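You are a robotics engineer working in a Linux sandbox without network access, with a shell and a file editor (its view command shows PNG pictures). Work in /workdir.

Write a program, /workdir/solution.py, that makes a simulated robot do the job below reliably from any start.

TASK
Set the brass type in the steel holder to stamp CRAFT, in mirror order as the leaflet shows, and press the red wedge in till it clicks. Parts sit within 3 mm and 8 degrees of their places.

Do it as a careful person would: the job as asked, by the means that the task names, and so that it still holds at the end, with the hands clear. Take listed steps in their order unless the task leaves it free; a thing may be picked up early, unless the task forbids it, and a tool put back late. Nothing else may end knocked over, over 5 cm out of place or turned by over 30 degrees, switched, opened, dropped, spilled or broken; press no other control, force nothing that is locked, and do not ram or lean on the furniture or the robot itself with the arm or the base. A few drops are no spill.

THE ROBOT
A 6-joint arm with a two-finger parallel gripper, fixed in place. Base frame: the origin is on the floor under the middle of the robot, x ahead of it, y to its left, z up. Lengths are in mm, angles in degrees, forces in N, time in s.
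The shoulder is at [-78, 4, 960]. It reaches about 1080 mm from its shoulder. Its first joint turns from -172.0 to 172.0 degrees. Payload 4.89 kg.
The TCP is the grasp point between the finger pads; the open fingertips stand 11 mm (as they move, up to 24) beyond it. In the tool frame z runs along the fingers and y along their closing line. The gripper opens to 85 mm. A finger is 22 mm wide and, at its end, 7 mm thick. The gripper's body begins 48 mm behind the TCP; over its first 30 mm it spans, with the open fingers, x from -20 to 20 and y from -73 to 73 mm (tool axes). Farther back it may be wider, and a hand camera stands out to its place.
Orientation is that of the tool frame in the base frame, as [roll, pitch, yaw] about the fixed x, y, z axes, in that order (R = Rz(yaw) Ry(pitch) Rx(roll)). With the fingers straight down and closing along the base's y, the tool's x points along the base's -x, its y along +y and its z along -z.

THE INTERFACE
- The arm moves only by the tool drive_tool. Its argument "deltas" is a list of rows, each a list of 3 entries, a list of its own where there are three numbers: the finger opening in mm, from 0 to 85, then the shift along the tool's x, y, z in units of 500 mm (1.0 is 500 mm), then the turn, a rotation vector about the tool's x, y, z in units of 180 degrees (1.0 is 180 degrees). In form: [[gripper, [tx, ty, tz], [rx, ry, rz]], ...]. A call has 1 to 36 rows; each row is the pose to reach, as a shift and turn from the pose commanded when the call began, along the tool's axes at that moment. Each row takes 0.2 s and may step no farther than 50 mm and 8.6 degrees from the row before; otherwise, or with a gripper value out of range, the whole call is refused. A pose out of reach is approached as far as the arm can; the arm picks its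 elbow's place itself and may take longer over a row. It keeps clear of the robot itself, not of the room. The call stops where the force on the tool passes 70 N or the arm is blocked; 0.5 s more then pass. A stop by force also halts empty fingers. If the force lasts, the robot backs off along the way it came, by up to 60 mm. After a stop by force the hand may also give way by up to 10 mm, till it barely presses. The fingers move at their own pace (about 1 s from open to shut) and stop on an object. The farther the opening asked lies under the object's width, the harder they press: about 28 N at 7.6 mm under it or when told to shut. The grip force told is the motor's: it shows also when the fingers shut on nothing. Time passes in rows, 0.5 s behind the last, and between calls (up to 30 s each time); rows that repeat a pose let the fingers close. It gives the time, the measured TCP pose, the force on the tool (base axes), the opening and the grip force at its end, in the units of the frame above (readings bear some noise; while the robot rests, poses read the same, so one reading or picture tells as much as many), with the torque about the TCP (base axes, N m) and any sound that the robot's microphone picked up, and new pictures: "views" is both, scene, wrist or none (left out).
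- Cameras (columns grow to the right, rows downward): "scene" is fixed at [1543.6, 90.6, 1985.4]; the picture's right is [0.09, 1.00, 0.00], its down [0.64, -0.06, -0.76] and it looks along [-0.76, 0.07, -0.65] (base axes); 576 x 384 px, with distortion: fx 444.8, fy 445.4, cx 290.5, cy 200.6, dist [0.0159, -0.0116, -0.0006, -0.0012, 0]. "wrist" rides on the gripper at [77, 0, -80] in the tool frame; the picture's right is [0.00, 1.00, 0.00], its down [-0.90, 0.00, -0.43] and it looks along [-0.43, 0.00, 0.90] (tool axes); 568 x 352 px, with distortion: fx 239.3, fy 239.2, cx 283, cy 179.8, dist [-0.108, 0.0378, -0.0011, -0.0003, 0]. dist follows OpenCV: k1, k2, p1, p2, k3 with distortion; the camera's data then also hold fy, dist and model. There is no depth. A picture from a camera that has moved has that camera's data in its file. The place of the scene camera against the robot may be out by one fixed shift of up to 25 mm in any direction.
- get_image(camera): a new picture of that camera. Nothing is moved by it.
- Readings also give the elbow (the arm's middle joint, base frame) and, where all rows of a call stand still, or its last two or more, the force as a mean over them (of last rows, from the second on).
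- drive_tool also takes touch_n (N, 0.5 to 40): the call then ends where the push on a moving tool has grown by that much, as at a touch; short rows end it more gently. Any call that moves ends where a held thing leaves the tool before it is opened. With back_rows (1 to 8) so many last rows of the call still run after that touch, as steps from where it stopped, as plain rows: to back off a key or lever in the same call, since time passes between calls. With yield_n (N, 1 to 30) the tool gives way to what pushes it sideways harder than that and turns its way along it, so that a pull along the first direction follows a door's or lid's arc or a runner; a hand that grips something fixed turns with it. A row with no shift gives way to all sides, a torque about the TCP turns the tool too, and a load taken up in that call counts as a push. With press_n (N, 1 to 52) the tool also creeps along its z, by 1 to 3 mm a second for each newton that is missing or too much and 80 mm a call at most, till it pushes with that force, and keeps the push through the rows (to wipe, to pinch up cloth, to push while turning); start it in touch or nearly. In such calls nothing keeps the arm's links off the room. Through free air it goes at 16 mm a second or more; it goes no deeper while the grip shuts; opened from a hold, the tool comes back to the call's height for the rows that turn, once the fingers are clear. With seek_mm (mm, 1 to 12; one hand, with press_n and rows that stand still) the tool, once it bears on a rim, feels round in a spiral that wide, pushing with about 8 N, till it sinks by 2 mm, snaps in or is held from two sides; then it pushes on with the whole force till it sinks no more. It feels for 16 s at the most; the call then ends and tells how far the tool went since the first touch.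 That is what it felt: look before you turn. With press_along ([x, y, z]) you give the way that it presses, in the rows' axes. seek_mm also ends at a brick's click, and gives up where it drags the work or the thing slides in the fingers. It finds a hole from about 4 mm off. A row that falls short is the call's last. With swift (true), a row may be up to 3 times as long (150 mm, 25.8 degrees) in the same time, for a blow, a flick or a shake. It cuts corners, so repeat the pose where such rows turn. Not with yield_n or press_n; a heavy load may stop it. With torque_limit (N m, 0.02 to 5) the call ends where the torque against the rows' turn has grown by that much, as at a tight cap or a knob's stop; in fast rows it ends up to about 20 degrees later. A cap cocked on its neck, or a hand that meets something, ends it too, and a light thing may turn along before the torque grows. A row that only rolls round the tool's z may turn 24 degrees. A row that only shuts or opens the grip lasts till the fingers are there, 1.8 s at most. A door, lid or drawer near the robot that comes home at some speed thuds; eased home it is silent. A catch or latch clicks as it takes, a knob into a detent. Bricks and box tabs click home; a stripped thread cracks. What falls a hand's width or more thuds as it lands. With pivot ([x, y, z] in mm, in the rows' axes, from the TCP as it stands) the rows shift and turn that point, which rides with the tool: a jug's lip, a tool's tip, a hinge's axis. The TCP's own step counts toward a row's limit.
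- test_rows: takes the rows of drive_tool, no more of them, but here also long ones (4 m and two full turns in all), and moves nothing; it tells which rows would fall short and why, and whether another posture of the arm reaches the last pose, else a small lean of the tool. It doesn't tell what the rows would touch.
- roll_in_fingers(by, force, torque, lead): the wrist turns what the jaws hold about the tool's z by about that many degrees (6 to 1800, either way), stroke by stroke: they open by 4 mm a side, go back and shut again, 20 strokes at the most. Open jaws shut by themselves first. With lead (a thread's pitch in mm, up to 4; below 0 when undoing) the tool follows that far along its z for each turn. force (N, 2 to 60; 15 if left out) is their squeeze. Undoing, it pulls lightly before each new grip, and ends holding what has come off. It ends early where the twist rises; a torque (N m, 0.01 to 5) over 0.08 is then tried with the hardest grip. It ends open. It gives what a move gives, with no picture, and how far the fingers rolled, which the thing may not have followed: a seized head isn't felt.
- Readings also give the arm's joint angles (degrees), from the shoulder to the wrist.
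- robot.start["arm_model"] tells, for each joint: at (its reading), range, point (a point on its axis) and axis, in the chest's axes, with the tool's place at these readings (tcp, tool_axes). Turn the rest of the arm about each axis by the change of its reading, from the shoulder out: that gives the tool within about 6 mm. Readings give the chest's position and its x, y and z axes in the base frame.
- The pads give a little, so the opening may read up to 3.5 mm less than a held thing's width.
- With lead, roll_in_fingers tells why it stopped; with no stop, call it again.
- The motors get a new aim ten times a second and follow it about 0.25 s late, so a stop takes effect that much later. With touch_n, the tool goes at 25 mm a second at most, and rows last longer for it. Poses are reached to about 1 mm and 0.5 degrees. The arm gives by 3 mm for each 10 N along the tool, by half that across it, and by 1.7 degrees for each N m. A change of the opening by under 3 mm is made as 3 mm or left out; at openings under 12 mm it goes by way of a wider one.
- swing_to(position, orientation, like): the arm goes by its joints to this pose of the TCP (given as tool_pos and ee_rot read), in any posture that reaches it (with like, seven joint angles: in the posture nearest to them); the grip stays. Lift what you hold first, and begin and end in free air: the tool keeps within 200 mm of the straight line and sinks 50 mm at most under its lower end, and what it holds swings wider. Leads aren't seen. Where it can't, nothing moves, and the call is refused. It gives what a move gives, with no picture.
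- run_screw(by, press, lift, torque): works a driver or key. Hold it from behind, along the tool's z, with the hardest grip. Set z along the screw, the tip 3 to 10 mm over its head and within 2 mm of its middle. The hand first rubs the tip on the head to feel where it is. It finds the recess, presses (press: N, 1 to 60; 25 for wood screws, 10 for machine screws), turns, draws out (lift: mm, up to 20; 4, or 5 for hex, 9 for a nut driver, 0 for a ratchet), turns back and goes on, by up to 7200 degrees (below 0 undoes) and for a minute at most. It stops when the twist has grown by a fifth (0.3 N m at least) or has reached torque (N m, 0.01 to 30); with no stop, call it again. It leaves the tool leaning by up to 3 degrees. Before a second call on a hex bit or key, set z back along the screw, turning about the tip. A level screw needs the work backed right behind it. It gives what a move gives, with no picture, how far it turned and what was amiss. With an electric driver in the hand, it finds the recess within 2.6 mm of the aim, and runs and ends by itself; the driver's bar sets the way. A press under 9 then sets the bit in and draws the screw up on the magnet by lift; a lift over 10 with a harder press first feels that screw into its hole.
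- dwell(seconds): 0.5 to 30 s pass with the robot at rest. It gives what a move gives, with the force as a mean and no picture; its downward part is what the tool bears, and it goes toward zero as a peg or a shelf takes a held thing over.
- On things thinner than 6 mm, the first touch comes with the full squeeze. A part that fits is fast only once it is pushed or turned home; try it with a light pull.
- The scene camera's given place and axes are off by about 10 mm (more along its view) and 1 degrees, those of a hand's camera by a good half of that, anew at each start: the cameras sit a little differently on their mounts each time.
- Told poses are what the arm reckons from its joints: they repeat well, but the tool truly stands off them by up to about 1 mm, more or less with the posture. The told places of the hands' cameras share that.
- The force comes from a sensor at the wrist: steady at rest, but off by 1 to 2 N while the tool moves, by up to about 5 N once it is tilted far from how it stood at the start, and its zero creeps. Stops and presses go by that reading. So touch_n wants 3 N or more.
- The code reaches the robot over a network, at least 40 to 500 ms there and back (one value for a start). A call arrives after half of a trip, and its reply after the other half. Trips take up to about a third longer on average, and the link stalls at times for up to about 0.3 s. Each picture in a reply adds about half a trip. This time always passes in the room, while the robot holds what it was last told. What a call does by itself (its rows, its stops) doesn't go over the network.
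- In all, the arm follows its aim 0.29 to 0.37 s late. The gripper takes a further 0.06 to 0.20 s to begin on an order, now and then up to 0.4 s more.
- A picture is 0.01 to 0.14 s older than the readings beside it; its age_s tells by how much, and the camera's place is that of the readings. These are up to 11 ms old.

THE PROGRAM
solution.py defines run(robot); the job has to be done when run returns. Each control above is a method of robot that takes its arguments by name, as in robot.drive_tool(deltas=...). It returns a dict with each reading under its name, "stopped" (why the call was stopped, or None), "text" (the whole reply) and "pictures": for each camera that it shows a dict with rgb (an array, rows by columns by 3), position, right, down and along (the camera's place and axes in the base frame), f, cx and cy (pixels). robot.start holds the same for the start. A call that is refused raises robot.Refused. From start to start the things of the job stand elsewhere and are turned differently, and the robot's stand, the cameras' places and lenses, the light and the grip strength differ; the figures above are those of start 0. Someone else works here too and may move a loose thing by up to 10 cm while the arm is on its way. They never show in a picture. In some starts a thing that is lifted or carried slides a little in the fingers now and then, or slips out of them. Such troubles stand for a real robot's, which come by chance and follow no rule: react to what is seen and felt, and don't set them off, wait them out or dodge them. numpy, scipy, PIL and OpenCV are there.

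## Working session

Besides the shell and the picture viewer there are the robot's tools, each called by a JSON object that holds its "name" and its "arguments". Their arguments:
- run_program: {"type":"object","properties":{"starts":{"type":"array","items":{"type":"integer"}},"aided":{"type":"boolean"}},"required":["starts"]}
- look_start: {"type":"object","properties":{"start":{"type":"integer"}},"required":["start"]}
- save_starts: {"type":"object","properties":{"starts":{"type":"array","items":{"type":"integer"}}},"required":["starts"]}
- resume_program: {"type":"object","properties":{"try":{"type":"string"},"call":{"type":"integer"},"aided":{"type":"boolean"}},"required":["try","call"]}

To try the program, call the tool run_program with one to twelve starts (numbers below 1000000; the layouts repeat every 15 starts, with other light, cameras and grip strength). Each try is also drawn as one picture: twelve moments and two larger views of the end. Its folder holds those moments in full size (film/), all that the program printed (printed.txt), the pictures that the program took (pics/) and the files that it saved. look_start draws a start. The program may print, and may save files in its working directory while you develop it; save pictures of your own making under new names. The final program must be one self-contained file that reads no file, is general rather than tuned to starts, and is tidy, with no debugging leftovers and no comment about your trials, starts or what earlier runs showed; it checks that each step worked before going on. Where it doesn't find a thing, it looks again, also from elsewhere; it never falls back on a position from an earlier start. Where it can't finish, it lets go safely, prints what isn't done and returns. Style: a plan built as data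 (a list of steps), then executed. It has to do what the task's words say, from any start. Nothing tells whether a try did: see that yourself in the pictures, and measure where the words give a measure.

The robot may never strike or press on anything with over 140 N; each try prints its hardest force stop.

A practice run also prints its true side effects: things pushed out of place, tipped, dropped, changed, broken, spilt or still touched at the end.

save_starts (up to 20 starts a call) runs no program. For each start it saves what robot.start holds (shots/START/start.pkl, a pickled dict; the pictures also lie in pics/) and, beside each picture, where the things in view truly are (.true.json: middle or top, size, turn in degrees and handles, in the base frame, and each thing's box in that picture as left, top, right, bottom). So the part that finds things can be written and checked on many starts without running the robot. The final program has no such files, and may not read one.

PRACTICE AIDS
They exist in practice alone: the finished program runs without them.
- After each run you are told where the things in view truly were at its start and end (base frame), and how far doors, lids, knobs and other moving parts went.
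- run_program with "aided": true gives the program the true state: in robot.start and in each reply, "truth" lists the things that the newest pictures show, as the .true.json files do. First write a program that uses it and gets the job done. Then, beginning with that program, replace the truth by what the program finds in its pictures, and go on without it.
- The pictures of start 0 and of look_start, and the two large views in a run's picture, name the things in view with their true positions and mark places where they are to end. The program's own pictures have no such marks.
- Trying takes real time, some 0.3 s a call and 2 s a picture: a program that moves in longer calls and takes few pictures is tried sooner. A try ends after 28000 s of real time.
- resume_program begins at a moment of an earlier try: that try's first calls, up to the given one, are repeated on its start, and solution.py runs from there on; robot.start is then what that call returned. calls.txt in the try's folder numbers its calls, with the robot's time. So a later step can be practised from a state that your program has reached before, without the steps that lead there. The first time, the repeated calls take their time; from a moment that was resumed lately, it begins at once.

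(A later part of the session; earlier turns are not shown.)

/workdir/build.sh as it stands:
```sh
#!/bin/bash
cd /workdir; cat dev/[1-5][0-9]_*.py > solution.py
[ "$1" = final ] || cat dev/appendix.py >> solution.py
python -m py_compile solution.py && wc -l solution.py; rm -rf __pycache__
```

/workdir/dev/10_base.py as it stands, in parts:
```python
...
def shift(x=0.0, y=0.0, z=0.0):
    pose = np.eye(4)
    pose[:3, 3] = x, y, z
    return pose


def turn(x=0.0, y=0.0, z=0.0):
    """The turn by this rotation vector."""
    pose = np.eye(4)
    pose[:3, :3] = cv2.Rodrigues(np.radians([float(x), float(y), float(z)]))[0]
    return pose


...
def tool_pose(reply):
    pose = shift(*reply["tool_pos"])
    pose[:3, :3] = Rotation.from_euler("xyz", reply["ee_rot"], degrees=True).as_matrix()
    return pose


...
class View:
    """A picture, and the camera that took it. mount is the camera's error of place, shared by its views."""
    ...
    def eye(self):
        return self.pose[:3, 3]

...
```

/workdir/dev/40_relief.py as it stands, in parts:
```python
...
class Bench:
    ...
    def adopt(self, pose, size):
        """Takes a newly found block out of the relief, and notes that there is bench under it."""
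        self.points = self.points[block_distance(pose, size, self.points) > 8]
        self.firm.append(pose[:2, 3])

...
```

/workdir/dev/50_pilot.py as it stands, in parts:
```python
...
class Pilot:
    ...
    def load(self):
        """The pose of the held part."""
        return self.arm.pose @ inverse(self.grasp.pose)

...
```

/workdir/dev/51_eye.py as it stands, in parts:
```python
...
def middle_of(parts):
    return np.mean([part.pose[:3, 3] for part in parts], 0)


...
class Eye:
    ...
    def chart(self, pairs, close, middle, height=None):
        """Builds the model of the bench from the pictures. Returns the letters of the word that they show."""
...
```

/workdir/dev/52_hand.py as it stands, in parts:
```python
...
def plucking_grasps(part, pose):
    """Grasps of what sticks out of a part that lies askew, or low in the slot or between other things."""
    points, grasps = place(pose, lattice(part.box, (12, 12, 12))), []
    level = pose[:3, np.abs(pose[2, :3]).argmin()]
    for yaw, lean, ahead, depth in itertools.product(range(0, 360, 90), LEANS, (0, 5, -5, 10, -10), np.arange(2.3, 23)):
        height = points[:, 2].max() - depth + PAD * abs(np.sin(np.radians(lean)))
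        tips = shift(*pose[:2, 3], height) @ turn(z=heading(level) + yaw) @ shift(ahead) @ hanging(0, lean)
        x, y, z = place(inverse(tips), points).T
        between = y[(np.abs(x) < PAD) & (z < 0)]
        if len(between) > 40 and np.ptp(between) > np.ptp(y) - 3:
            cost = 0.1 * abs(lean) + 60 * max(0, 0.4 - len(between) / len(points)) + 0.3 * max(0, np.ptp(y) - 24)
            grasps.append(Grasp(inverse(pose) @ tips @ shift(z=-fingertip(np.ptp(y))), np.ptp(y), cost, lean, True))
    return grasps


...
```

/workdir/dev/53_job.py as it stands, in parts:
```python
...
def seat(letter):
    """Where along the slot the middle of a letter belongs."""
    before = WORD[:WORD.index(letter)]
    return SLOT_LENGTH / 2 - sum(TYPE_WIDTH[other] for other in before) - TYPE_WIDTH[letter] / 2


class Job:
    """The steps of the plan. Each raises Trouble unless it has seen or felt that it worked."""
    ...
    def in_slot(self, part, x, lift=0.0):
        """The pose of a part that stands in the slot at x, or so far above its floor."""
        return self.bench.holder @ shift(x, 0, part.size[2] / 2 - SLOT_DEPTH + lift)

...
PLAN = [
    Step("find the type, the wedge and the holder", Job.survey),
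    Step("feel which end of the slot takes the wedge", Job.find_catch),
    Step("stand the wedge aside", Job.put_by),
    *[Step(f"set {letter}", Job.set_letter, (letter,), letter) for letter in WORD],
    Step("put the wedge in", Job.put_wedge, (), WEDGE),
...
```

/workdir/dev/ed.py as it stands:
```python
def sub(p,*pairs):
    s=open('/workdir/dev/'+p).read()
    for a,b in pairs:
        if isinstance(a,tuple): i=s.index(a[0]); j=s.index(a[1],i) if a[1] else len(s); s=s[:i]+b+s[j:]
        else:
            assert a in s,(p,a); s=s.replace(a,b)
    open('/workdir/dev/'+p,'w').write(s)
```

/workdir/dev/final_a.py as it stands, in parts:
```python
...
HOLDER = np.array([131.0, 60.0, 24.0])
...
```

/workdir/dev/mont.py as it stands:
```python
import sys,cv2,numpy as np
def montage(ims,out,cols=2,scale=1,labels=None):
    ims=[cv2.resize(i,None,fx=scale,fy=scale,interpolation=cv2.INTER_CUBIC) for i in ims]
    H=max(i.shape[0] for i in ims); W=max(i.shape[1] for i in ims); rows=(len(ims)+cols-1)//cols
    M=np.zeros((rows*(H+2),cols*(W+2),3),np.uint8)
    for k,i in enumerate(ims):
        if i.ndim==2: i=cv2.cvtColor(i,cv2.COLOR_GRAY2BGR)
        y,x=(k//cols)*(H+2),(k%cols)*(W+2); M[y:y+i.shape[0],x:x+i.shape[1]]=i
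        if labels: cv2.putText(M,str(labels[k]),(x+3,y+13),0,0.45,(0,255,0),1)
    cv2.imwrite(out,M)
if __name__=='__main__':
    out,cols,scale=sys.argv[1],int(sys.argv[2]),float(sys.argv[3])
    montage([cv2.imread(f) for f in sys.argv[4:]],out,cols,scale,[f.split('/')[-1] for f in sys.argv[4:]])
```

```bash
cd /workdir && cat dev/30_parts.py dev/appendix.py; cat dev/sum.sh; cat /tmp/t.py
```

```text
# ---------------------------------------------------------------- loose parts in any position
# A part's frame lies in its middle. Upright, z points up and the part goes into the slot along x.

WEDGE = "wedge"
RESTS = [turn(), turn(x=180), turn(x=90), turn(y=90), turn(x=-90), turn(y=-90)]


@dataclass(eq=False)
class Part:
    name: str
    pose: np.ndarray = None
    sure: bool = False
    missed: np.ndarray = None   # where a picture last failed to show it

    @property
    def size(self):
        return np.array([16.0, 21.0, 30.0] if self.name == WEDGE else [TYPE_WIDTH[self.name], TYPE_BODY, TYPE_HEIGHT])

    @property
    def box(self):
        return corners(-self.size / 2, self.size / 2)

    def shape(self):
        """Its corners. The wedge narrows at its lower end."""
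        x, y, z = self.size / 2
        if self.name == WEDGE:
            return np.r_[corners((-x, -y, 5 - z), (x, y, z)), corners((2.5 - x, -y, -z), (x - 2.5, y, -z))[::2]]
        return corners((-x, -y, -z), (x, y, z - GLYPH_HEIGHT))

    def foot(self, pose):
        return place(pose, self.shape)[:, 2].min()

    def resting(self, pose, height):
        return shift(z=height - self.foot(pose)) @ pose

    def shows_glyph(self, pose, view):
        return self.name != WEDGE and (tilt(pose) < 50 or view.faces(pose) > 0.6)

    def quarters(self, pose):
        """The four turns of the part's frame that have z along its uppermost axis."""
        rest = max(RESTS, key=lambda rest: (pose @ rest)[2, 2])
        return [rest @ turn(z=yaw) for yaw in range(0, 360, 90)]

    def steadied(self, pose, height):
        """A measured pose, made level and set on the bench where it nearly is."""
        quarter = self.quarters(pose)[0]
        if tilt(pose @ quarter) < 8:
            pose = shift(*pose[:3, 3]) @ turn(z=heading((pose @ quarter)[:3, 0])) @ inverse(quarter)
        return self.resting(pose, height) if self.foot(pose) < height + 3 else pose

    def colour(self, view):
        """Above 0 where a picture has this part's colour: red, or brass."""
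        red, green, blue = cv2.split(cv2.GaussianBlur(view.rgb, (0, 0), 0.6))
        if self.name == WEDGE:
            return (red + blue) / 2 - 1.05 * green - 1
        hue = np.minimum(green - 0.48 * red, (0.72 + red / 1000) * red - green)
        return np.minimum((0.42 + green / 3000) * green - blue - 2, 3 * hue)


def depth_inside(outline, pixels):
    """How far each pixel lies inside the convex hull of the outline."""
    hull = outline[cv2.convexHull(np.float32(outline), returnPoints=False).ravel()]
    edges = np.roll(hull, -1, 0) - hull
    normals = edges[:, ::-1] * [-1, 1] / (np.linalg.norm(edges, axis=1, keepdims=True) + 1e-9)
    return (normals @ pixels.T - (hull * normals).sum(1)[:, None]).min(0)


def outline_misfit(view, part, middle, blocks=(), rim=0.0):
    """A function of the part's pose: where the picture lacks or exceeds its outline above the height rim."""
    colour, camera = part.colour(view), view.pose
    high, low = (morph(colour, np.ones((5, 5))) for morph in (cv2.dilate, cv2.erode))
    cover = np.where((high > 2) & (low < 0), (colour - low) / (high - low + 1e-6), colour > 2)
    scale = view.focal[0] / ((middle - view.eye) @ camera[:3, 2])
    pixels = view.project(middle) + scale * Grid((0, 0), 27, 1.0).points(0)[..., :2].reshape(-1, 2)
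    pixels = pixels[sample(view.shown(blocks), pixels) > 0.5]
    if not len(pixels):
        return lambda at: np.zeros(0)
    vague = np.zeros_like(cover)
    if part.name != WEDGE:      # a sort's dark face, and glare on its sides, may be in the outline or out of it
        dark = np.float32(view.rgb[..., 2] < 0.4 * np.median(sample(view.rgb, pixels)[:, 2]))
        vague = np.maximum(cv2.morphologyEx(dark, cv2.MORPH_CLOSE, np.ones((int(2.5 * scale) * 2 + 3,) * 2)),
                           view.rgb[..., 0] > 240)
    least, most = (sample(cv2.GaussianBlur(np.float32(image), (0, 0), 0.5 * scale), pixels)
                   for image in (cover, np.maximum(cover, vague)))
    soft = 1.6 * scale + 1

    def misfit(at):
        outline = view.project(np.maximum(place(at, part.shape), (-np.inf, -np.inf, rim)), camera)
        inside = np.clip(0.5 + depth_inside(outline, pixels) / soft, 0, 1)
        return (inside - np.clip(inside, least, most)) / 22

    return misfit


def fit_outline(misfits, pose, slack, yaw=0.0):
    """The pose that fits the part's outlines best, and the mean misfit there."""
    pose = fit_pose(lambda at: 80 * np.concatenate([misfit(at) for misfit in misfits]), pose, slack, yaw)
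    return pose, np.mean([norm(misfit(pose)) ** 2 for misfit in misfits])


def guess_pose(misfits, middle):
    """Tries a part on each of its sides round about this point. Returns the pose that fits its outlines best."""
    fits = []
    for rest in RESTS[:4]:
        poses = [shift(*middle) @ turn(z=yaw) @ rest for yaw in range(0, 360 if tilt(rest) % 180 else 180, 15)]
        costs = np.array([sum(norm(misfit(pose)) ** 2 for misfit in misfits) for pose in poses])
        for k in np.flatnonzero((costs <= np.roll(costs, 1)) & (costs < np.roll(costs, -1))):
            fits.append(fit_outline(misfits, poses[k], FREE))
    best = min(fits, key=lambda fit: fit[1], default=[shift(*middle)])[0]
    fits = [fit_outline(misfits, best @ turn(*other), FREE) for other in ((0, 0, 0), (180, 0, 0), (0, 0, 90))]
    return min(fits, key=lambda fit: fit[1])[0]


def turn_to_glyph(views, letter, box):
    """Turns a sort within its outline till its glyph is where a picture has it; where none has, face down."""
    fits = [(max((box @ turn(x=roll) for roll in range(0, 360, 90)), key=tilt), 0.75)]
    for rest, yaw in itertools.product(RESTS, range(0, 360, 90)):
        pose = box @ rest @ turn(z=yaw)
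        view = max(views, key=lambda view: view.faces(pose))
        if view.faces(pose) > 0.45:
            fits.append((pose, fit_letter([view], letter, pose, (3, 3, 3, 3, 3, 5))[1]))
    return max(fits, key=lambda fit: fit[1])[0]


def blobs(view, part, height, blocks=()):
    """The middles of the patches that have the part's colour and about its size, put at this height."""
    mask = np.uint8(part.colour(view) > 3) & np.uint8(view.shown(blocks))
    _, _, stats, pixels = cv2.connectedComponentsWithStats(cv2.morphologyEx(mask, cv2.MORPH_OPEN, np.ones((2, 2))))
    if len(pixels) < 2:
        return []
    points = view.ground(pixels[1:], height)
    areas = stats[1:, cv2.CC_STAT_AREA] * ((points - view.eye) @ view.pose[:3, 2] / view.focal[0]) ** 2
    return list(points[(areas > 120) & (areas < 2200)])


def crossing(views, points):
    """Where the rays from the cameras through these points come closest, and by how much they miss it."""
    rays = [(point - view.eye) / norm(point - view.eye) for view, point in zip(views, points)]
    across = np.array([np.eye(3) - np.outer(ray, ray) for ray in rays])
    middle = np.linalg.solve(across.sum(0) + 1e-4 * np.eye(3), np.einsum("kij,kj->i", across, points) + 1e-4 * points[0])
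    return middle, max(norm(a @ (middle - point)) for a, point in zip(across, points))


def triangulate(glyphs):
    """A letter's pose from sightings (view, pose, match) at a guessed height, and by how much their rays miss it."""
    face, miss = crossing([view for view, _, _ in glyphs], [(pose @ FACE)[:3, 3] for _, pose, _ in glyphs])
    best = max(glyphs, key=lambda sighting: sighting[2])[1]
    return shift(*(face - (best @ FACE)[:3, 3])) @ best, miss


def fit_mount(sightings, height):
    """The camera's error of place, and the height of the glyphs, from (view, letter, pixel) sightings."""
    pairs = np.array([(i, j) for i, j in itertools.combinations(range(len(sightings)), 2)
                      if sightings[i][1] == sightings[j][1]])
    mount = sightings[0][0].mount

    def gaps(values):
        mount[:] = values[:6]
        points = np.array([view.ground(pixel, values[6])[0, :2] for view, _, pixel in sightings])
        return points[pairs[:, 0]] - points[pairs[:, 1]]

    values = np.r_[mount, height]
    for scale in (15, 8, 4, 2, 1):
        weights = 1 / (1 + (gaps(values) ** 2).sum(1, keepdims=True) / scale ** 2)
        values = least_squares(lambda v: np.r_[(weights * gaps(v)).ravel(), v[:6] / (10, 10, 10, 1, 1, 1)], values).x
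    return values[6], np.percentile(np.linalg.norm(gaps(values), axis=1), 40)


# ---- development logging (not part of the final program)
import pickle as _pk, time as _time, traceback as _tb
_F=open('dev.log','w'); _T={}; _V=[]; _J=[]
np.set_printoptions(suppress=True,precision=1,linewidth=170)
def _log(*a):
    print('%6.1f'%(_J[0].arm.reply['t'] if _J else 0),*a,file=_F,flush=True)
def _tn(n): return 'locking wedge' if n==WEDGE else 'type holder' if n=='holder' else 'letter %s type'%n.lower()
def _fmt(x):
    if isinstance(x,np.ndarray) and x.shape==(4,4): return '[%s yaw %.1f tilt %.1f]'%(x[:3,3],heading(x[:3,0]),tilt(x))
    if isinstance(x,Part): return x.name
    if isinstance(x,Grasp): return 'G(%s w%.0f c%.1f dn%d)'%(_fmt(x.pose),x.width,x.cost,x.lean)
    if isinstance(x,View): return 'v%s'%getattr(x,'n','?')
    if isinstance(x,(float,np.floating)): return '%.2f'%x
    if isinstance(x,(list,tuple)): return '('+', '.join(map(_fmt,x[:4]))+('..' if len(x)>4 else '')+')'
    return str(x)[:60]
_D=[0]
def _trace(owner,name,args=True,result=True,after=None):
    f=getattr(owner,name) if owner else globals()[name]
    def g(*a,**k):
        b=a[1:] if owner else a
        head='  '*_D[0]+name+(' '+' '.join(map(_fmt,b)) if args else ''); _D[0]+=1
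        if owner is Job: _log(head,'...')
        try: r=f(*a,**k)
        except BaseException as e:
            _log(head,'RAISED',repr(e)[:150]); raise
        finally: _D[0]-=1
        if owner is not Job or after: _log(head,'->',_fmt(r) if result else '',after(a,r) if after else '')
        return r
    setattr(owner,name,g) if owner else globals().__setitem__(name,g)
    return g
def _truth(n):
    t=_T.get(_tn(n)); return 'TRUE %s yaw %s tilt %s'%(t['centre'],t['yaw'],t['tilt']) if t else ''
_init=Job.__init__
def _i(self,robot):
    _init(self,robot); _J[:]=[self]; gi=robot.get_image
    class _R:
        def __getattr__(s,n): return getattr(robot,n)
        def get_image(s,**k):
            o=gi(**k)
            for t in o.get('truth') or []: _T[t['name']]=t
            return o
    self.eye.robot=_R()
Job.__init__=_i
_snap=Eye.snap
def _s(self):
    p0=self.arm.pose; v=_snap(self); v.n=len(_V); b=self.bench
    d=(inverse(p0)@v.tool)
    if norm(d[:3,3])>2.5: _log('DRIFT v%d'%v.n,d[:3,3],rotvec(d))
    _V.append(None if len(_V)>260 else dict(rgb=np.uint8(v.rgb),told=v.told,focal=v.focal,centre=v.centre,dist=v.dist,tool=v.tool,gap=v.gap,truth=dict(_T),t=self.arm.reply['t']))
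    return v
Eye.snap=_s
_trace(Eye,'look')
_trace(Eye,'chart',False,True,lambda a,r:'h %.1f'%a[0].bench.height)
_trace(Eye,'calibrate',False,True,lambda a,r:str(a[0].mount))
_trace(None,'fit_mount',False)
_trace(None,'fit_holder',False,True,lambda a,r:_truth('holder'))
_trace(None,'guess_pose',False)
_trace(Eye,'examine',True,True,lambda a,r:_fmt(a[1].pose)+_truth(a[1].name))
_trace(Eye,'leads'); _trace(Eye,'locate'); _trace(Eye,'locate_holder',False)
_trace(Eye,'read_glyph',False)
_last={}
def _keep(name):
    f=globals()[name]
    def g(*a,**k):
        r=f(*a,**k); _last['q']=r[1]; return r
    globals()[name]=g
_keep('fit_letter'); _keep('fit_outline')
_refit=Eye.refit
def _r(self,part,view,pose,*a):
    r=_refit(self,part,view,pose,*a); e=None if r is None else inverse(pose)@r
    _log('  '*_D[0]+'refit',part.name,_fmt(view),'hand' if a else '','q %.3f'%_last['q'],None if r is None else (e[:3,3],rotvec(e)),_fmt(r),_truth(part.name)); return r
Eye.refit=_r
_trace(Hand,'pick',True,True,lambda a,r:'gap %.1f'%a[0].arm.gap); _trace(Hand,'transfer',False); _trace(Hand,'set_aside',False); _trace(Hand,'fetch',False)
_trace(Pilot,'feel',True,True,lambda a,r:'%s F %s'%(a[0].arm.pose[:3,3],a[0].arm.reply['ft_force'])+(' slot %s'%_J[0].slot_place(a[0].held,a[0].load) if a[0].held else ''))
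_call=Arm._call
def _c(self,rows,options):
    r=_call(self,rows,options)
    if r and not ('force' in r and 'touch_n' in options): _log('STOP',r,_fmt(rows[-1]),'bend %.1f'%self.posture(rows[-1])[1])
    if self.reply.get('heard'): _log('HEARD',self.reply['heard'])
    return r
Arm._call=_c
for _n in ('lower','recover','gauge'): _trace(Job,_n)
PLAN=[replace(s,action=_trace(Job,s.action.__name__) if s.arguments in ((),('C',)) else getattr(Job,s.action.__name__)) for s in PLAN]
_run=run
def run(robot):
    t0=_time.process_time()
    try: _run(robot)
    except Exception: _tb.print_exc(file=_F); print(_tb.format_exc()[-600:])
    finally:
        _log('cpu %.0f'%(_time.process_time()-t0))
        _pk.dump((_V,_J[0].eye.mount,_J[0].bench and _J[0].bench.height),open('views.pkl','wb'))
_route=Pilot.route; _ND=[0]
def _rt(self,goal,gaps):
    try: return _route(self,goal,gaps)
    except Trouble:
        if _ND[0]<3:
            b=self.bench
            _pk.dump(dict(aim=self.arm.aim,goal=goal,gaps=gaps,arm={k:v for k,v in vars(self.arm).items() if k not in('robot','reply')},
              bench={k:v for k,v in vars(b).items() if k not in ('grid','parts','seated')},parts={n:p.pose for n,p in b.parts.items()}),open('noway%d.pkl'%_ND[0],'wb'))
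        _ND[0]+=1; _log('NOWAY',_fmt(self.arm.aim),_fmt(goal),self.arm.posture(self.arm.aim)[:4],self.arm.posture(goal)[:4]); raise
Pilot.route=_rt
#!/bin/bash
for d in /workdir/runs/$1_start*; do echo "== $(basename $d) $(tail -1 $d/dev.log)"; grep -h "STOP\|HEARD\|Error" $d/dev.log | cut -c1-170; done
import types
exec(open('dev/load.py').read())
st=pickle.load(open('shots/105/start.pkl','rb'))
arm=Arm(types.SimpleNamespace(start=st)); pilot=Pilot(arm); hand=Hand(pilot,None)
for hp in (shift(551,744,764)@turn(z=-71),shift(268,764,764)@turn(z=5)):
  for name,x,rot in (('wedge',15,turn(y=90)),('wedge',-35,turn(y=90)),('F',-30,turn(y=90)),('F',-18,turn(y=-90)),('T',-31,turn(x=52)),('T',-36,turn(y=90)),('R',15,turn(y=90)),('R',20,turn(y=35)),('A',0,turn(x=180))):
    b=pilot.bench=Bench(np.array([400,700,740.]),740.,np.array([[0,0,740.]]),arm.foot); b.holder=hp; b.firm=[np.array(p,float) for p in ((200,550),(500,550),(200,900),(500,850))]
    for l in WORD[:WORD.index(name) if name in WORD else 0]:
        p=b.parts[l]; p.pose=hp@shift(seat(l),0,1.5); b.seated.append(p)
    part=b.parts[name]; part.pose=part.resting(hp@shift(x)@rot,754.)
    t0=time.time(); fit=hand.fitting(part,[hp@shift(0,0,35)]); c,g=hand.transfer(part,fit)
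    if g is None: print(name,x,'NONE'); continue
    T=part.pose@g.pose; tip=place(inverse(hp),place(T,[[11,0,fingertip(g.width)],[-11,0,fingertip(g.width)]]))
    print(name,x,'cost %.1f w %.1f lean %d rough %d'%(c,g.width,g.lean,g.rough),'yaw rel %.0f'%wrap(yaw_and_swing(T)[0]-heading(hp[:3,0])),'tips',tip.round(1).tolist(),'top %.1f'%(place(part.pose,part.box)[:,2].max()-764),'%.1fs'%(time.time()-t0))
```

```bash
cd /workdir && for s in 136 139 146; do echo == $s; cat runs/027_start$s/printed.txt | uniq -c | head -8; grep -n "slipped" runs/027_start$s/dev.log | head -3 | cut -c1-200; wc -l runs/027_start$s/calls.txt; done; sed -n 1,5p runs/027_start136/calls.txt; cat dev/20_letters.py | sed -n 1,40p; cat dev/40_relief.py | sed -n 55,141p
```

```text
== 136
      2 Could not feel which end of the slot takes the wedge: wedge slipped out of the fingers.
     28 Could not feel which end of the slot takes the wedge: the fingers can't get at wedge.
      1 Not done: feel which end of the slot takes the wedge; stand the wedge aside; set C; set R; set A; set F; set T; put the wedge in; press the wedge till it clicks; look the work over.
43: 229.1     set_aside RAISED Trouble('wedge slipped out of the fingers')
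44: 229.1   fetch RAISED Trouble('wedge slipped out of the fingers')
45: 229.1 find_catch  RAISED Trouble('wedge slipped out of the fingers')
449 runs/027_start136/calls.txt
== 139
      1 Could not stand the wedge aside: wedge slipped out of the fingers.
      1 Could not set R: R slipped out of the fingers.
      1 Could not set R: R has shifted in the fingers.
      1 Could not free the hand: R slipped out of the fingers.
     27 Could not set R: the fingers can't get at R.
      1 Not done: set R; set A; set F; set T; put the wedge in; press the wedge till it clicks; look the work over.
72: 279.2   set_aside RAISED Trouble('wedge slipped out of the fingers')
73: 279.2 put_by  RAISED Trouble('wedge slipped out of the fingers')
167: 571.0     pick R G([[-5.8  0.  24.8] yaw 0.0 tilt 173.0] w22 c2.1 dn7) RAISED Trouble('R slipped out of the fingers')
594 runs/027_start139/calls.txt
== 146
      1 Could not set F: F slipped out of the fingers.
      1 Could not set T: T slipped out of the fingers.
     28 Could not set T: the fingers can't get at T.
      1 Not done: set T; put the wedge in; press the wedge till it clicks; look the work over.
160: 606.0 set_letter F RAISED Trouble('F slipped out of the fingers')
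204: 699.2   lower -32.70 RAISED Trouble('T slipped out of the fingers')
205: 699.2 set_letter T RAISED Trouble('T slipped out of the fingers')
599 runs/027_start146/calls.txt
1 0.2 s get_image
2 3.0 s drive_tool
3 5.7 s drive_tool
4 6.1 s get_image
5 7.9 s drive_tool


def sample(image, pixels):
    pixels = np.asarray(pixels, np.float32)
    flat = pixels.reshape(-1, pixels.shape[-2], 2)
    values = cv2.remap(image, flat[..., 0], flat[..., 1], cv2.INTER_LINEAR, borderMode=cv2.BORDER_REPLICATE)
    return values.reshape(pixels.shape[:-1] + image.shape[2:])


class Grid:
    """A level square of cells round a middle; rows follow y and columns follow x."""

    def __init__(self, middle, half, cell):
        self.low, self.cell = np.asarray(middle[:2], float) - half, cell
        self.count = int(2 * half / cell) + 1

    def points(self, height):
        x, y = np.meshgrid(*(low + self.cell * np.arange(self.count) for low in self.low))
        return np.stack([x, y, np.full_like(x, height)], -1)

    def index(self, points):
        return (np.asarray(points)[..., :2] - self.low) / self.cell

    def point(self, row, column, height):
        return np.r_[self.low + self.cell * np.array([column, row]), height]

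    def plan(self, view, image, height):
        """The image as seen from straight above, and the cells that it covers."""
        points = self.points(height)
        pixels = view.project(points)
        covered = (sample(view.shown(), pixels) > 0.5) & ((points - view.eye) @ view.pose[:3, 2] > 20)
        return sample(image, pixels), covered


LEVEL, FREE = (9, 9, 0, 0, 0, 30), (20, 20, 20, 12, 12, 12)


def fit_pose(misfit, pose, slack, yaw=0.0, steps=12):
    """Moves a pose to where the misfit is least. slack is how far it may shift and turn, in level axes at yaw."""
    slack = np.asarray(slack, float)

    def __init__(self, middle, height, points, foot):
        self.middle, self.height, self.foot = middle, height, foot
        self.grid = Grid(middle, 600, 2.0)
        self.parts = {name: Part(name) for name in [*STROKES, WEDGE]}
        self.holder = None
        self.seated = []
        self.firm = []
        self.points = points[(points[:, 2] > height - 20) & (points[:, 2] < height + 320)]
        self.chart()

    def chart(self):
        """Works out how far each cell is from what rises above each level. Tall things may rise on, out of sight."""
        points = self.points - self.height * UP
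        tall = points[points[:, 2] > 70][::5]
        away = (tall - self.foot) * [1, 1, 0]
        rising = away / np.linalg.norm(away, axis=1, keepdims=True) + 1.6 * UP
        points = np.concatenate([points] + [tall + step * rising for step in range(10, 200, 5)])
        column, row = np.round(self.grid.index(points)).T
        cells = (self.grid.count,) * 2, [(-0.5, self.grid.count - 0.5)] * 2
        total, count = (np.histogram2d(row, column, *cells, weights=w)[0] for w in (points[:, 2], None))
        tops = np.where(count > 1, total / np.maximum(count, 1), 0)
        aside = [cv2.distanceTransform(np.uint8(tops <= level), cv2.DIST_L2, 5) for level in LEVELS[:-1]]
        self.aside = np.minimum(np.stack(aside, -1), 100) * self.grid.cell

    def adopt(self, pose, size):
        """Takes a newly found block out of the relief, and notes that there is bench under it."""
        self.points = self.points[block_distance(pose, size, self.points) > 8]
        self.firm.append(pose[:2, 3])

    def move_holder(self, pose):
        for part in self.seated:
            part.pose = pose @ inverse(self.holder) @ part.pose
        self.holder = pose

    def loose(self):
        """The parts that have been seen and are still to be set."""
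        return [part for part in map(self.parts.get, (*WORD, WEDGE)) if part.pose is not None and part not in self.seated]

    def blocks(self, without=None):
        parts = [part for part in self.parts.values() if part.pose is not None and part is not without]
        holder = [] if self.holder is None else [(self.holder @ shift(z=-HOLDER[2] / 2), HOLDER)]
        return [(part.pose, part.size) for part in parts] + holder

    def screens(self, without=None):
        """The corners of the loose parts, a little enlarged, to blank them in a picture."""
        return [place(part.pose, corners(-part.size / 2 - 1.5, part.size / 2 + 1.5))
                for part in self.parts.values() if part.pose is not None and part is not without]

    def on_holder(self, point):
        return self.holder is not None and (np.abs(place(inverse(self.holder), point)[:2]) < HOLDER[:2] / 2).all()

    def rim(self, point):
        """The height below which a part at this point is hidden."""
        return self.holder[2, 3] if self.on_holder(point) else 0.0

    def lateral(self, points):
        column, row = np.clip(np.round(self.grid.index(points)), 0, self.grid.count - 1).astype(int).T
        return self.aside[row, column]

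    def is_print(self, point):
        """Whether what seems to lie at this point is a picture on something tall, such as the leaflet."""
        return self.lateral(point)[np.searchsorted(LEVELS, 45)] < 12

    def room(self, points, without=None):
        """How far each point is from the nearest thing on the bench."""
        lateral = self.lateral(points)
        above = np.maximum(points[:, 2:] - self.height - LEVELS[1:], 0)
        room = np.sqrt(((lateral + np.minimum(lateral, 2)) ** 2 + above ** 2).min(1))
        return np.min([room] + [block_distance(*block, points) for block in self.blocks(without)], 0)

    def spots(self, part):
        """Clear places between the things, where there is sure to be bench."""
        hull = cv2.convexHull(np.float32(self.firm))
        points = Grid(self.middle, 450, 15.0).points(self.height + 5).reshape(-1, 3)
        points = points[[cv2.pointPolygonTest(hull, point[:2].tolist(), True) > 8 for point in points]]
        cost = (-np.minimum(self.room(points, part), 70) + 0.08 * np.linalg.norm(points - part.pose[:3, 3], axis=1)
                + 0.1 * np.abs(np.linalg.norm((points - self.foot)[:, :2], axis=1) - 730))
        chosen = []
        for point in points[np.argsort(cost)]:
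            if len(chosen) < 8 and self.room(point[None], part)[0] > 26 and all(norm(point - c) > 40 for c in chosen):
                chosen.append(point)
        return chosen


def block_distance(pose, size, points):
    return np.linalg.norm(np.maximum(np.abs((points - pose[:3, 3]) @ pose[:3, :3]) - size / 2, 0), axis=1)
```

```bash
cd /workdir && for s in 136 139 146; do echo == $s; n=$(grep -n "can't get at" runs/027_start$s/dev.log | head -1 | cut -d: -f1); sed -n "$((n-14)),$((n+1))p" runs/027_start$s/dev.log | cut -c1-230; sed -n 1,16p runs/027_start$s/dev.log | grep -v look | cut -c1-200; done; cat dev/load.py
```

```text
== 136
 560.9   locate_holder -> None 
 560.9 find_catch  ...
 563.0         look [303.4 767.5 754.4] -> v90 
 568.1         look [282.5 766.2 754.4] 304.87 -> v91 
 572.8         look [279.1 768.1 754.4] 64.87 -> v92 
 572.8         guess_pose -> [[281.6 765.5 761.8] yaw -172.1 tilt 84.9] 
 582.3         look [281.6 765.5 761.8] -175.27 -18 125 0 15 -> v93 
 586.6         look [281.6 765.5 761.8] -85.25 -18 125 0 15 -> v94 
 590.8         look [281.6 765.5 761.8] 4.73 -18 125 0 15 -> v95 
 600.6         look [281.6 765.5 761.8] 94.75 -18 125 0 15 -> v96 
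 600.6         guess_pose -> [[281.8 765.5 761.9] yaw -163.1 tilt 87.8] 
 600.6       examine wedge [303.4 767.5 754.4] -> True [[281.8 765.5 761.9] yaw -175.3 tilt 90.0]TRUE [283.0, 764.0, 762.0] yaw -70.0 tilt 90
 600.6     locate wedge -> None 
 600.6     transfer -> (inf, None) 
 600.6   fetch RAISED Trouble("the fingers can't get at wedge")
 600.6 find_catch  RAISED Trouble("the fingers can't get at wedge")
   0.0 survey  ...
  25.4 DRIFT v6 [-1.5 -2.  -0.5] [ 0.2  0.  -0.1]
  27.9 DRIFT v7 [-0.9 -2.3 -0.7] [ 0.2  0.  -0. ]
  27.9   chart -> (T) h 754.0
  57.3 DRIFT v12 [-1.6 -2.1 -0.2] [ 0.1  0.  -0. ]
  62.1 DRIFT v14 [-1.3 -2.2 -0.3] [ 0.1  0.  -0.1]
  64.5 DRIFT v15 [-1.5 -2.2 -0.2] [ 0.1  0.  -0.1]
  64.5   chart -> (C, R, A, T) h 754.0
 113.3     fit_mount -> (762.46, 0.12) 
== 139
 665.3       look [358.9 863.9 750.2] 61.65 -> v103 
 665.3       guess_pose -> [[363.6 855.8 763. ] yaw 177.2 tilt 82.4] 
 674.1       look [363.6 855.8 763. ] -167.20 -18 125 0 15 -> v104 
 677.8       look [363.6 855.8 763. ] -77.48 -18 125 0 15 -> v105 
 681.2       look [363.6 855.8 763. ] 12.80 -18 125 0 15 -> v106 
 690.1       look [363.6 855.8 763. ] 102.52 -18 125 0 15 -> v107 
 690.1       guess_pose -> [[364.5 856.  762.3] yaw -57.9 tilt 94.7] 
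 690.1     examine R [361.3 862.6 750.2] -> True [[364.5 856.  762.3] yaw 101.5 tilt 90.0]TRUE [364.0, 857.0, 763.0] yaw -75.0 tilt 90
 690.1   locate R -> None 
 693.5   look [367.2 843.6 764.2] 101.56 0 150 8 105 -> v108 
 693.5   fit_holder -> ([[367.3 843.6 764.2] yaw 101.5 tilt 0.0], 0.75) TRUE [367.0, 844.0, 752.0] yaw 102.0 tilt 0
 693.5   refit C v108  q 0.980 (array([-0.1, -0.3,  0. ]), array([ 0. ,  0. , -0.5])) [[359.1 885.4 765.7] yaw 101.0 tilt 0.0] TRUE [358.0, 886.0, 766.0] yaw 101.0 tilt 0
 693.5 set_letter R ...
 693.5     transfer -> (inf, None) 
 693.5   fetch RAISED Trouble("the fingers can't get at R")
 693.5 set_letter R RAISED Trouble("the fingers can't get at R")
   0.0 survey  ...
  22.9   chart -> (R, A, F, T) h 750.0
  63.0     fit_mount -> (763.37, 0.29) 
  63.0     fit_mount -> (763.21, 0.30) 
  63.0   calibrate -> ((v8, v9, v10, v11..), 740.21) [ 4.1  1.5 -7.   0.2 -0.2  0.3]
  63.0   chart -> (C, R, A, F..) h 740.2
  90.0     fit_holder -> ([[367.4 843.2 764.2] yaw 101.5 tilt 0.0], 0.77) TRUE [367.0, 844.0, 752.0] yaw 102.0 tilt 0
== 146
 736.6       look [392.3 830.1 768.5] -16.29 -18 125 0 15 -> v89 
 746.9       look [392.3 830.1 768.5] 70.63 -18 125 0 15 -> v90 
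 751.6       look [392.3 830.1 768.5] 163.71 -18 125 0 15 -> v91 
 751.6       guess_pose -> [[391.5 831.  767.1] yaw -118.4 tilt 123.0] 
 751.6     examine T [387.9 830.7 751.3] -> True [[389.  829.8 766.8] yaw -16.6 tilt 55.1]TRUE [389.0, 830.0, 769.0] yaw -13.0 tilt 52
 751.6   locate T -> None 
 762.0   look [420.1 824.6 763.7] -10.72 0 150 8 105 -> v92 
 762.0   fit_holder -> ([[420.1 824.6 763.7] yaw -10.7 tilt 0.0], 0.96) TRUE [419.0, 825.0, 752.0] yaw -11.0 tilt 0
 762.0   refit C v92  q 0.987 (array([-0.2,  0.4,  0. ]), array([0. , 0. , 0.3])) [[461.9 817.1 765.2] yaw -10.3 tilt 0.0] TRUE [461.0, 817.0, 766.0] yaw -11.0 tilt 0
 762.0   refit R v92  q 0.983 (array([0.2, 0.6, 0. ]), array([ 0. ,  0. , -0.3])) [[444.4 820.6 765.2] yaw -11.0 tilt 0.0] TRUE [443.0, 821.0, 766.0] yaw -11.0 tilt 0
 762.0   refit A v92  q 0.955 (array([0. , 0.4, 0. ]), array([ 0. ,  0. , -0.1])) [[424.8 824.1 765.2] yaw -10.8 tilt 0.0] TRUE [424.0, 824.0, 766.0] yaw -11.0 tilt 0
 762.0   refit F v92  q 0.963 (array([-0.5,  0.5,  0. ]), array([ 0. ,  0. , -0.6])) [[407.9 827.4 765.2] yaw -11.2 tilt 0.0] TRUE [407.0, 828.0, 766.0] yaw -11.0 tilt 0
 762.0 set_letter T ...
 762.0     transfer -> (inf, None) 
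 762.0   fetch RAISED Trouble("the fingers can't get at T")
 762.0 set_letter T RAISED Trouble("the fingers can't get at T")
   0.0 survey  ...
  27.9   chart -> (C, R, A, F..) h 766.0
  72.1     fit_mount -> (762.64, 0.15) 
  72.1     fit_mount -> (762.72, 0.13) 
  72.1   calibrate -> ((v8, v9, v10, v11..), 739.72) [-1.5 -0.5 15.7 -0.3  0.1 -0.2]
  72.1   chart -> (C, R, A, F..) h 739.7
 100.2     fit_holder -> ([[419.5 824.8 763.7] yaw 169.5 tilt 0.0], 0.90) TRUE [419.0, 825.0, 752.0] yaw -11.0 tilt 0
import pickle,sys,time,glob
sys.path.insert(0,'/workdir/dev')
from mont import montage
for f in sorted(glob.glob('/workdir/dev/[1-5][0-9]_*.py')): exec(compile(open(f).read(),f,'exec'))
mounts=pickle.load(open('/workdir/data/learn.pkl','rb'))[1]
np.set_printoptions(suppress=True,precision=2,linewidth=170)
def data(s):
    start,L=pickle.load(open(f'/workdir/data/{s}.pkl','rb')); T={t['name']:t for t in start['truth']}; out=[]
    for name,o,rep in L:
        for t in o['truth']: T[t['name']]=t
        out.append((name,View(o['pictures']['wrist'],mounts[s].copy(),tool_pose(rep),rep['finger_gap']),dict(T)))
    return start,out
def bgr(v): return np.uint8(v.rgb[...,::-1]).copy()
def crop(v,p,half=40,size=160):
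    u=v.project(p); h=half*v.focal[0]/norm(p-v.eye)
    M=np.array([[2*h/size,0,u[0]-h],[0,2*h/size,u[1]-h]]); return cv2.warpAffine(bgr(v),M,(size,size),flags=cv2.INTER_CUBIC|cv2.WARP_INVERSE_MAP)
class Lazy:
    def __init__(s,V,mount): s.V,s.mount=V,mount
    def __len__(s): return len(s.V)
    def __getitem__(s,k):
        d=s.V[k]; v=View.__new__(View); v.__dict__.update(d); v.rgb=np.float32(d['rgb']); v.mount=s.mount.copy(); v.n=k; return v
def runviews(folder):
    V,mount,height=pickle.load(open(f'/workdir/runs/{folder}/views.pkl','rb'))
    return Lazy(V,mount),height
def tn(n): return 'locking wedge' if n==WEDGE else 'type holder' if n=='holder' else 'letter %s type'%n.lower()
```

{"name": "save_starts", "arguments": {"starts": [136,139,146]}}

```text
shots/136: start.pkl, pics/000_scene.true.json, pics/000_wrist.true.json
shots/139: start.pkl, pics/000_scene.true.json, pics/000_wrist.true.json
shots/146: start.pkl, pics/000_scene.true.json, pics/000_wrist.true.json
```

```bash
cd /workdir && cat > dev/resume.py <<'EOF'


# ---- practice-only: rebuild the state of an earlier try and go on from there
import json as _js
_cfg=_js.load(open('/workdir/dev/resume.json'))
_init3=Job.__init__
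def _i3(self,robot):
    st=_pk.load(open('/workdir/shots/%d/start.pkl'%_cfg['start'],'rb'))
    class R:
        start=st
        def __getattr__(s,n): return getattr(robot,n)
    _init3(self,R())
    a=self.arm; now=robot.dwell(seconds=0.5); a.reply=now; a.pose=a.aim=tool_pose(now); a.opening=min(85.,now['finger_gap'])
    V,mount,height=_pk.load(open('/workdir/runs/%s/views.pkl'%_cfg['run'],'rb'))
    self.eye.mount[:]=mount; vs=[]
    for d in V[:_cfg['sweep']]:
        v=View.__new__(View); v.__dict__.update(d); v.rgb=np.float32(d['rgb']); v.mount=self.eye.mount; vs.append(v)
    pairs=[(vs[i],vs[i+1]) for i in range(len(vs)-1) if i%4!=3]
    x,y,z,yaw=_cfg['holder']
    letters=self.eye.chart(pairs,[],np.array([x,y,z]),height); self.eye.chart(pairs,[],middle_of(letters),height)
    b=self.bench; b.holder=shift(x,y,z)@turn(z=yaw); b.adopt(b.holder@shift(z=-HOLDER[2]/2),HOLDER)
    for l in _cfg['seated']:
        p=b.parts[l]; p.pose=self.in_slot(p,seat(l)); b.seated.append(p)
    for n,pos in _cfg['loose'].items():
        p=b.parts[n]
        if p.pose is not None: b.adopt(p.pose,p.size)
        p.pose=shift(*pos); p.sure=False; b.adopt(p.pose,p.size)
    b.chart()
    self.done={s for s in PLAN[:_cfg['done']]}
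Job.__init__=_i3
EOF
for s in 136:560 139:640 146:705; do awk -v t=${s#*:} '$2>t && $2<t+22' runs/027_start${s%:*}/calls.txt | head -12 | tr '\n' ';'; echo; done; grep -n "fit_holder" runs/027_start136/dev.log | sed -n 2,5p | cut -c1-150;  grep -n "examine wedge" runs/027_start139/dev.log runs/027_start146/dev.log| cut -c1-220; grep -n "RAISED\|recover" runs/027_start139/dev.log | sed -n 6,16p | cut -c1-150;  grep -n "RAISED\|recover" runs/027_start146/dev.log | sed -n 3,10p | cut -c1-150
```

```text
235 560.9 s drive_tool;236 561.3 s get_image;237 563.0 s drive_tool;238 563.4 s get_image;239 568.1 s drive_tool;240 568.5 s get_image;241 572.8 s drive_tool;242 573.1 s get_image;243 579.1 s drive_tool;
329 642.3 s drive_tool;330 642.5 s get_image;331 647.2 s drive_tool;332 647.4 s get_image;333 656.2 s drive_tool;334 656.4 s get_image;335 660.8 s drive_tool;336 661.0 s get_image;
325 708.4 s drive_tool;326 710.5 s drive_tool;327 710.9 s get_image;328 712.7 s drive_tool;329 713.1 s get_image;330 718.3 s drive_tool;331 718.6 s get_image;332 724.3 s drive_tool;333 724.7 s get_image;
51: 248.2     fit_holder -> ([[267.2 764.8 763.4] yaw 4.8 tilt 0.0], 0.75) TRUE [268.0, 764.0, 752.0] yaw 5.0 tilt 0
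144: 560.9     fit_holder -> ([[267.4 764.8 763.4] yaw 4.8 tilt 0.0], 0.68) TRUE [268.0, 764.0, 752.0] yaw 5.0 tilt 0
166: 622.2     fit_holder -> ([[267.3 764.9 763.4] yaw 4.7 tilt 0.0], 0.72) TRUE [268.0, 764.0, 752.0] yaw 5.0 tilt 0
177: 638.9     fit_holder -> ([[267.2 764.9 763.4] yaw 4.7 tilt 0.0], 0.73) TRUE [268.0, 764.0, 752.0] yaw 5.0 tilt 0
runs/027_start139/dev.log:29: 119.4       examine wedge [399.2 704.4 750.2] -> True [[400.2 704.7 748.2] yaw 89.7 tilt 90.0]TRUE [400.0, 706.0, 748.0] yaw -90.0 tilt 90
runs/027_start139/dev.log:47: 196.1       examine wedge [397.3 701.2 754.4] -> True [[398.2 700.2 755.2] yaw 150.6 tilt 0.0]TRUE [398.0, 701.0, 755.0] yaw -30.0 tilt 0
runs/027_start139/dev.log:120: 403.5       examine wedge [367.5 829.8 755.3] -> True [[372.4 820.3 764.9] yaw -167.0 tilt 90.0]TRUE [372.0, 822.0, 765.0] yaw 12.0 tilt 90
runs/027_start139/dev.log:137: 467.5       examine wedge [306.8 671.4 751. ] -> True [[308.2 671.7 750.7] yaw -120.6 tilt 90.0]TRUE [308.0, 673.0, 751.0] yaw 59.0 tilt 90
runs/027_start139/dev.log:155: 532.5       examine wedge [306.3 671.7 753. ] -> True [[307.  670.7 755.2] yaw 90.4 tilt 0.0]TRUE [307.0, 672.0, 755.0] yaw 90.0 tilt 0
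runs/027_start146/dev.log:29: 143.4       examine wedge [458.3 713.5 749.7] -> True [[460.2 714.3 747.7] yaw 40.6 tilt 90.0]TRUE [460.0, 715.0, 748.0] yaw -139.0 tilt 90
runs/027_start146/dev.log:46: 219.2       examine wedge [436.5 710.6 748. ] -> True [[437.5 711.5 747.7] yaw 149.6 tilt 90.0]TRUE [437.0, 712.0, 748.0] yaw -30.0 tilt 90
runs/027_start146/dev.log:64: 298.7       examine wedge [436.5 710.6 754.9] -> True [[436.6 710.7 754.7] yaw 149.9 tilt 0.0]TRUE [436.0, 711.0, 755.0] yaw -30.0 tilt 0
169: 571.0 set_letter R RAISED Trouble('R slipped out of the fingers')
170: 571.0 recover  ...
193: 619.3   lower 18.40 RAISED Trouble('R has shifted in the fingers')
194: 619.3 set_letter R RAISED Trouble('R has shifted in the fingers')
195: 619.3 recover  ...
198: 622.5     set_aside RAISED Trouble('R slipped out of the fingers')
199: 622.5   put_by  RAISED Trouble('R slipped out of the fingers')
200: 622.5 recover  RAISED Trouble('R slipped out of the fingers')
201: 622.5 recover  ...
229: 693.5   fetch RAISED Trouble("the fingers can't get at R")
230: 693.5 set_letter R RAISED Trouble("the fingers can't get at R")
204: 699.2   lower -32.70 RAISED Trouble('T slipped out of the fingers')
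205: 699.2 set_letter T RAISED Trouble('T slipped out of the fingers')
206: 699.2 recover  ...
231: 762.0   fetch RAISED Trouble("the fingers can't get at T")
232: 762.0 set_letter T RAISED Trouble("the fingers can't get at T")
233: 762.0 recover  ...
247: 782.1   fetch RAISED Trouble("the fingers can't get at T")
248: 782.1 set_letter T RAISED Trouble("the fingers can't get at T")
```

```bash
cd /workdir && python /tmp/t.py
```

```text
wedge 15 cost 38.5 w 30.0 lean 0 rough 1 yaw rel -90 tips [[15.0, -11.0, 0.7], [15.0, 11.0, 0.7]] top 6.0 2.0s
wedge -35 cost 40.4 w 30.0 lean 0 rough 1 yaw rel -90 tips [[-35.0, -11.0, 0.7], [-35.0, 11.0, 0.7]] top 6.0 1.9s
F -30 cost 51.2 w 22.0 lean 0 rough 1 yaw rel -0 tips [[-19.0, -0.0, 0.8], [-41.0, 0.0, 0.8]] top 3.1 2.1s
F -18 cost 50.5 w 22.0 lean 0 rough 1 yaw rel -0 tips [[-7.0, 0.0, 0.8], [-29.0, 0.0, 0.8]] top 3.1 2.2s
T -31 cost 40.5 w 16.2 lean -46 rough 0 yaw rel -90 tips [[-31.0, -9.3, 14.4], [-31.0, 12.5, 17.5]] top 21.5 1.0s
T -36 cost 41.8 w 22.0 lean 0 rough 1 yaw rel -0 tips [[-25.0, 0.0, 0.9], [-47.0, 0.0, 0.9]] top 6.2 2.2s
R 15 cost 34.6 w 22.0 lean 0 rough 1 yaw rel -0 tips [[26.0, -0.0, 1.7], [4.0, 0.0, 1.7]] top 9.0 2.1s
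R 20 cost 14.5 w 22.0 lean 7 rough 0 yaw rel 0 tips [[27.0, 0.0, 4.6], [7.6, -0.0, 14.9]] top 19.7 0.5s
A 0 cost 44.8 w 22.0 lean 0 rough 0 yaw rel 0 tips [[11.0, 0.0, 1.6], [-11.0, 0.0, 1.6]] top 12.0 3.4s
wedge 15 cost 38.5 w 30.0 lean 0 rough 1 yaw rel -90 tips [[15.0, -11.0, 0.7], [15.0, 11.0, 0.7]] top 6.0 2.2s
wedge -35 cost 38.5 w 30.0 lean 0 rough 1 yaw rel -90 tips [[-35.0, -11.0, 0.7], [-35.0, 11.0, 0.7]] top 6.0 2.2s
F -30 cost 49.5 w 22.0 lean 0 rough 1 yaw rel -180 tips [[-41.0, 0.0, 0.8], [-19.0, -0.0, 0.8]] top 3.1 2.5s
F -18 cost 49.5 w 22.0 lean 0 rough 1 yaw rel -180 tips [[-29.0, -0.0, 0.8], [-7.0, -0.0, 0.8]] top 3.1 2.5s
T -31 cost 39.6 w 16.2 lean -38 rough 0 yaw rel -90 tips [[-31.0, -10.1, 15.0], [-31.0, 11.9, 15.0]] top 21.5 1.1s
T -36 cost 39.8 w 22.0 lean 0 rough 1 yaw rel -180 tips [[-47.0, 0.0, 0.9], [-25.0, 0.0, 0.9]] top 6.2 2.8s
R 15 cost 34.6 w 22.0 lean 0 rough 1 yaw rel -180 tips [[4.0, -0.0, 1.7], [26.0, -0.0, 1.7]] top 9.0 2.3s
R 20 cost 13.8 w 22.0 lean -7 rough 0 yaw rel -180 tips [[7.6, 0.0, 14.9], [27.0, 0.0, 4.6]] top 19.7 0.3s
A 0 cost 44.5 w 22.0 lean 0 rough 0 yaw rel -180 tips [[-11.0, 0.0, 1.6], [11.0, -0.0, 1.6]] top 12.0 3.3s
```

```bash
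cd /workdir && python - <<'EOF'
exec(open('dev/ed.py').read())
sub('52_hand.py',("+ 0.3 * max(0, np.ptp(y) - 24)","+ 1.5 * max(0, np.ptp(y) - 24)"))
EOF
cat > dev/res.sh <<'EOF'
#!/bin/bash
cd /workdir; cp dev/res_$1.json dev/resume.json; ./build.sh; cat dev/resume.py >> solution.py
EOF
chmod +x dev/res.sh
echo '{"run":"027_start136","start":136,"sweep":16,"holder":[267.4,764.8,763.4,4.8],"seated":"","done":1,"loose":{"wedge":[283,764,760]}}' > dev/res_136.json
echo '{"run":"027_start139","start":139,"sweep":8,"holder":[367.3,843.6,764.2,101.5],"seated":"C","done":4,"loose":{"wedge":[307,671,755],"R":[364,856,760]}}' > dev/res_139.json
echo '{"run":"027_start146","start":146,"sweep":8,"holder":[420.1,824.6,763.7,-10.7],"seated":"CRAF","done":7,"loose":{"wedge":[436.6,710.7,755],"T":[389,830,765]}}' > dev/res_146.json
dev/res.sh 136
```

```text
1942 solution.py
```

{"name": "resume_program", "arguments": {"try": "027_start136", "call": 236, "aided": true}}

```text
start 136: the program ran to its end; ended at 1407 s after 380 calls; force stops 0; side effects: none; picture: runs/029_start136/film.png
truly, at the start (base frame, mm): type holder middle [268.0, 764.0, 752.0], turned 5.0 degrees; letter c type middle [152.0, 883.0, 752.0], turned 84.0 degrees; letter r type middle [218.0, 903.0, 752.0], turned -148.0 degrees; letter a type middle [197.0, 618.0, 752.0], turned 144.0 degrees; letter f type middle [69.0, 568.0, 752.0], turned -31.0 degrees; letter t type middle [242.0, 667.0, 752.0], turned 176.0 degrees; locking wedge middle [366.0, 656.0, 748.0], turned -142.0 degrees
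truly, at the end (base frame, mm): type holder middle [269.0, 764.0, 752.0], turned 5.0 degrees; letter c type middle [312.0, 768.0, 766.0], turned 5.0 degrees; letter r type middle [293.0, 766.0, 766.0], turned 5.0 degrees; letter a type middle [274.0, 764.0, 766.0], turned 5.0 degrees; letter f type middle [257.0, 763.0, 766.0], turned 5.0 degrees; letter t type middle [242.0, 762.0, 766.0], turned 6.0 degrees; locking wedge middle [225.0, 760.0, 769.0], turned -175.0 degrees; letter j type middle [118.0, 815.0, 762.0], turned 0.0 degrees; type board middle [95.0, 740.0, 747.0], turned 0.0 degrees; letter g type middle [72.0, 765.0, 762.0], turned -180.0 degrees; letter e type middle [72.0, 715.0, 762.0], turned 0.0 degrees; leaflet middle [239.0, 1049.0, 873.0], turned 0.0 degrees; cracked strap middle [594.0, 964.0, 746.0], turned 8.0 degrees
Could not set C: C slipped out of the fingers.
CRAFT is set and the wedge has clicked.
```

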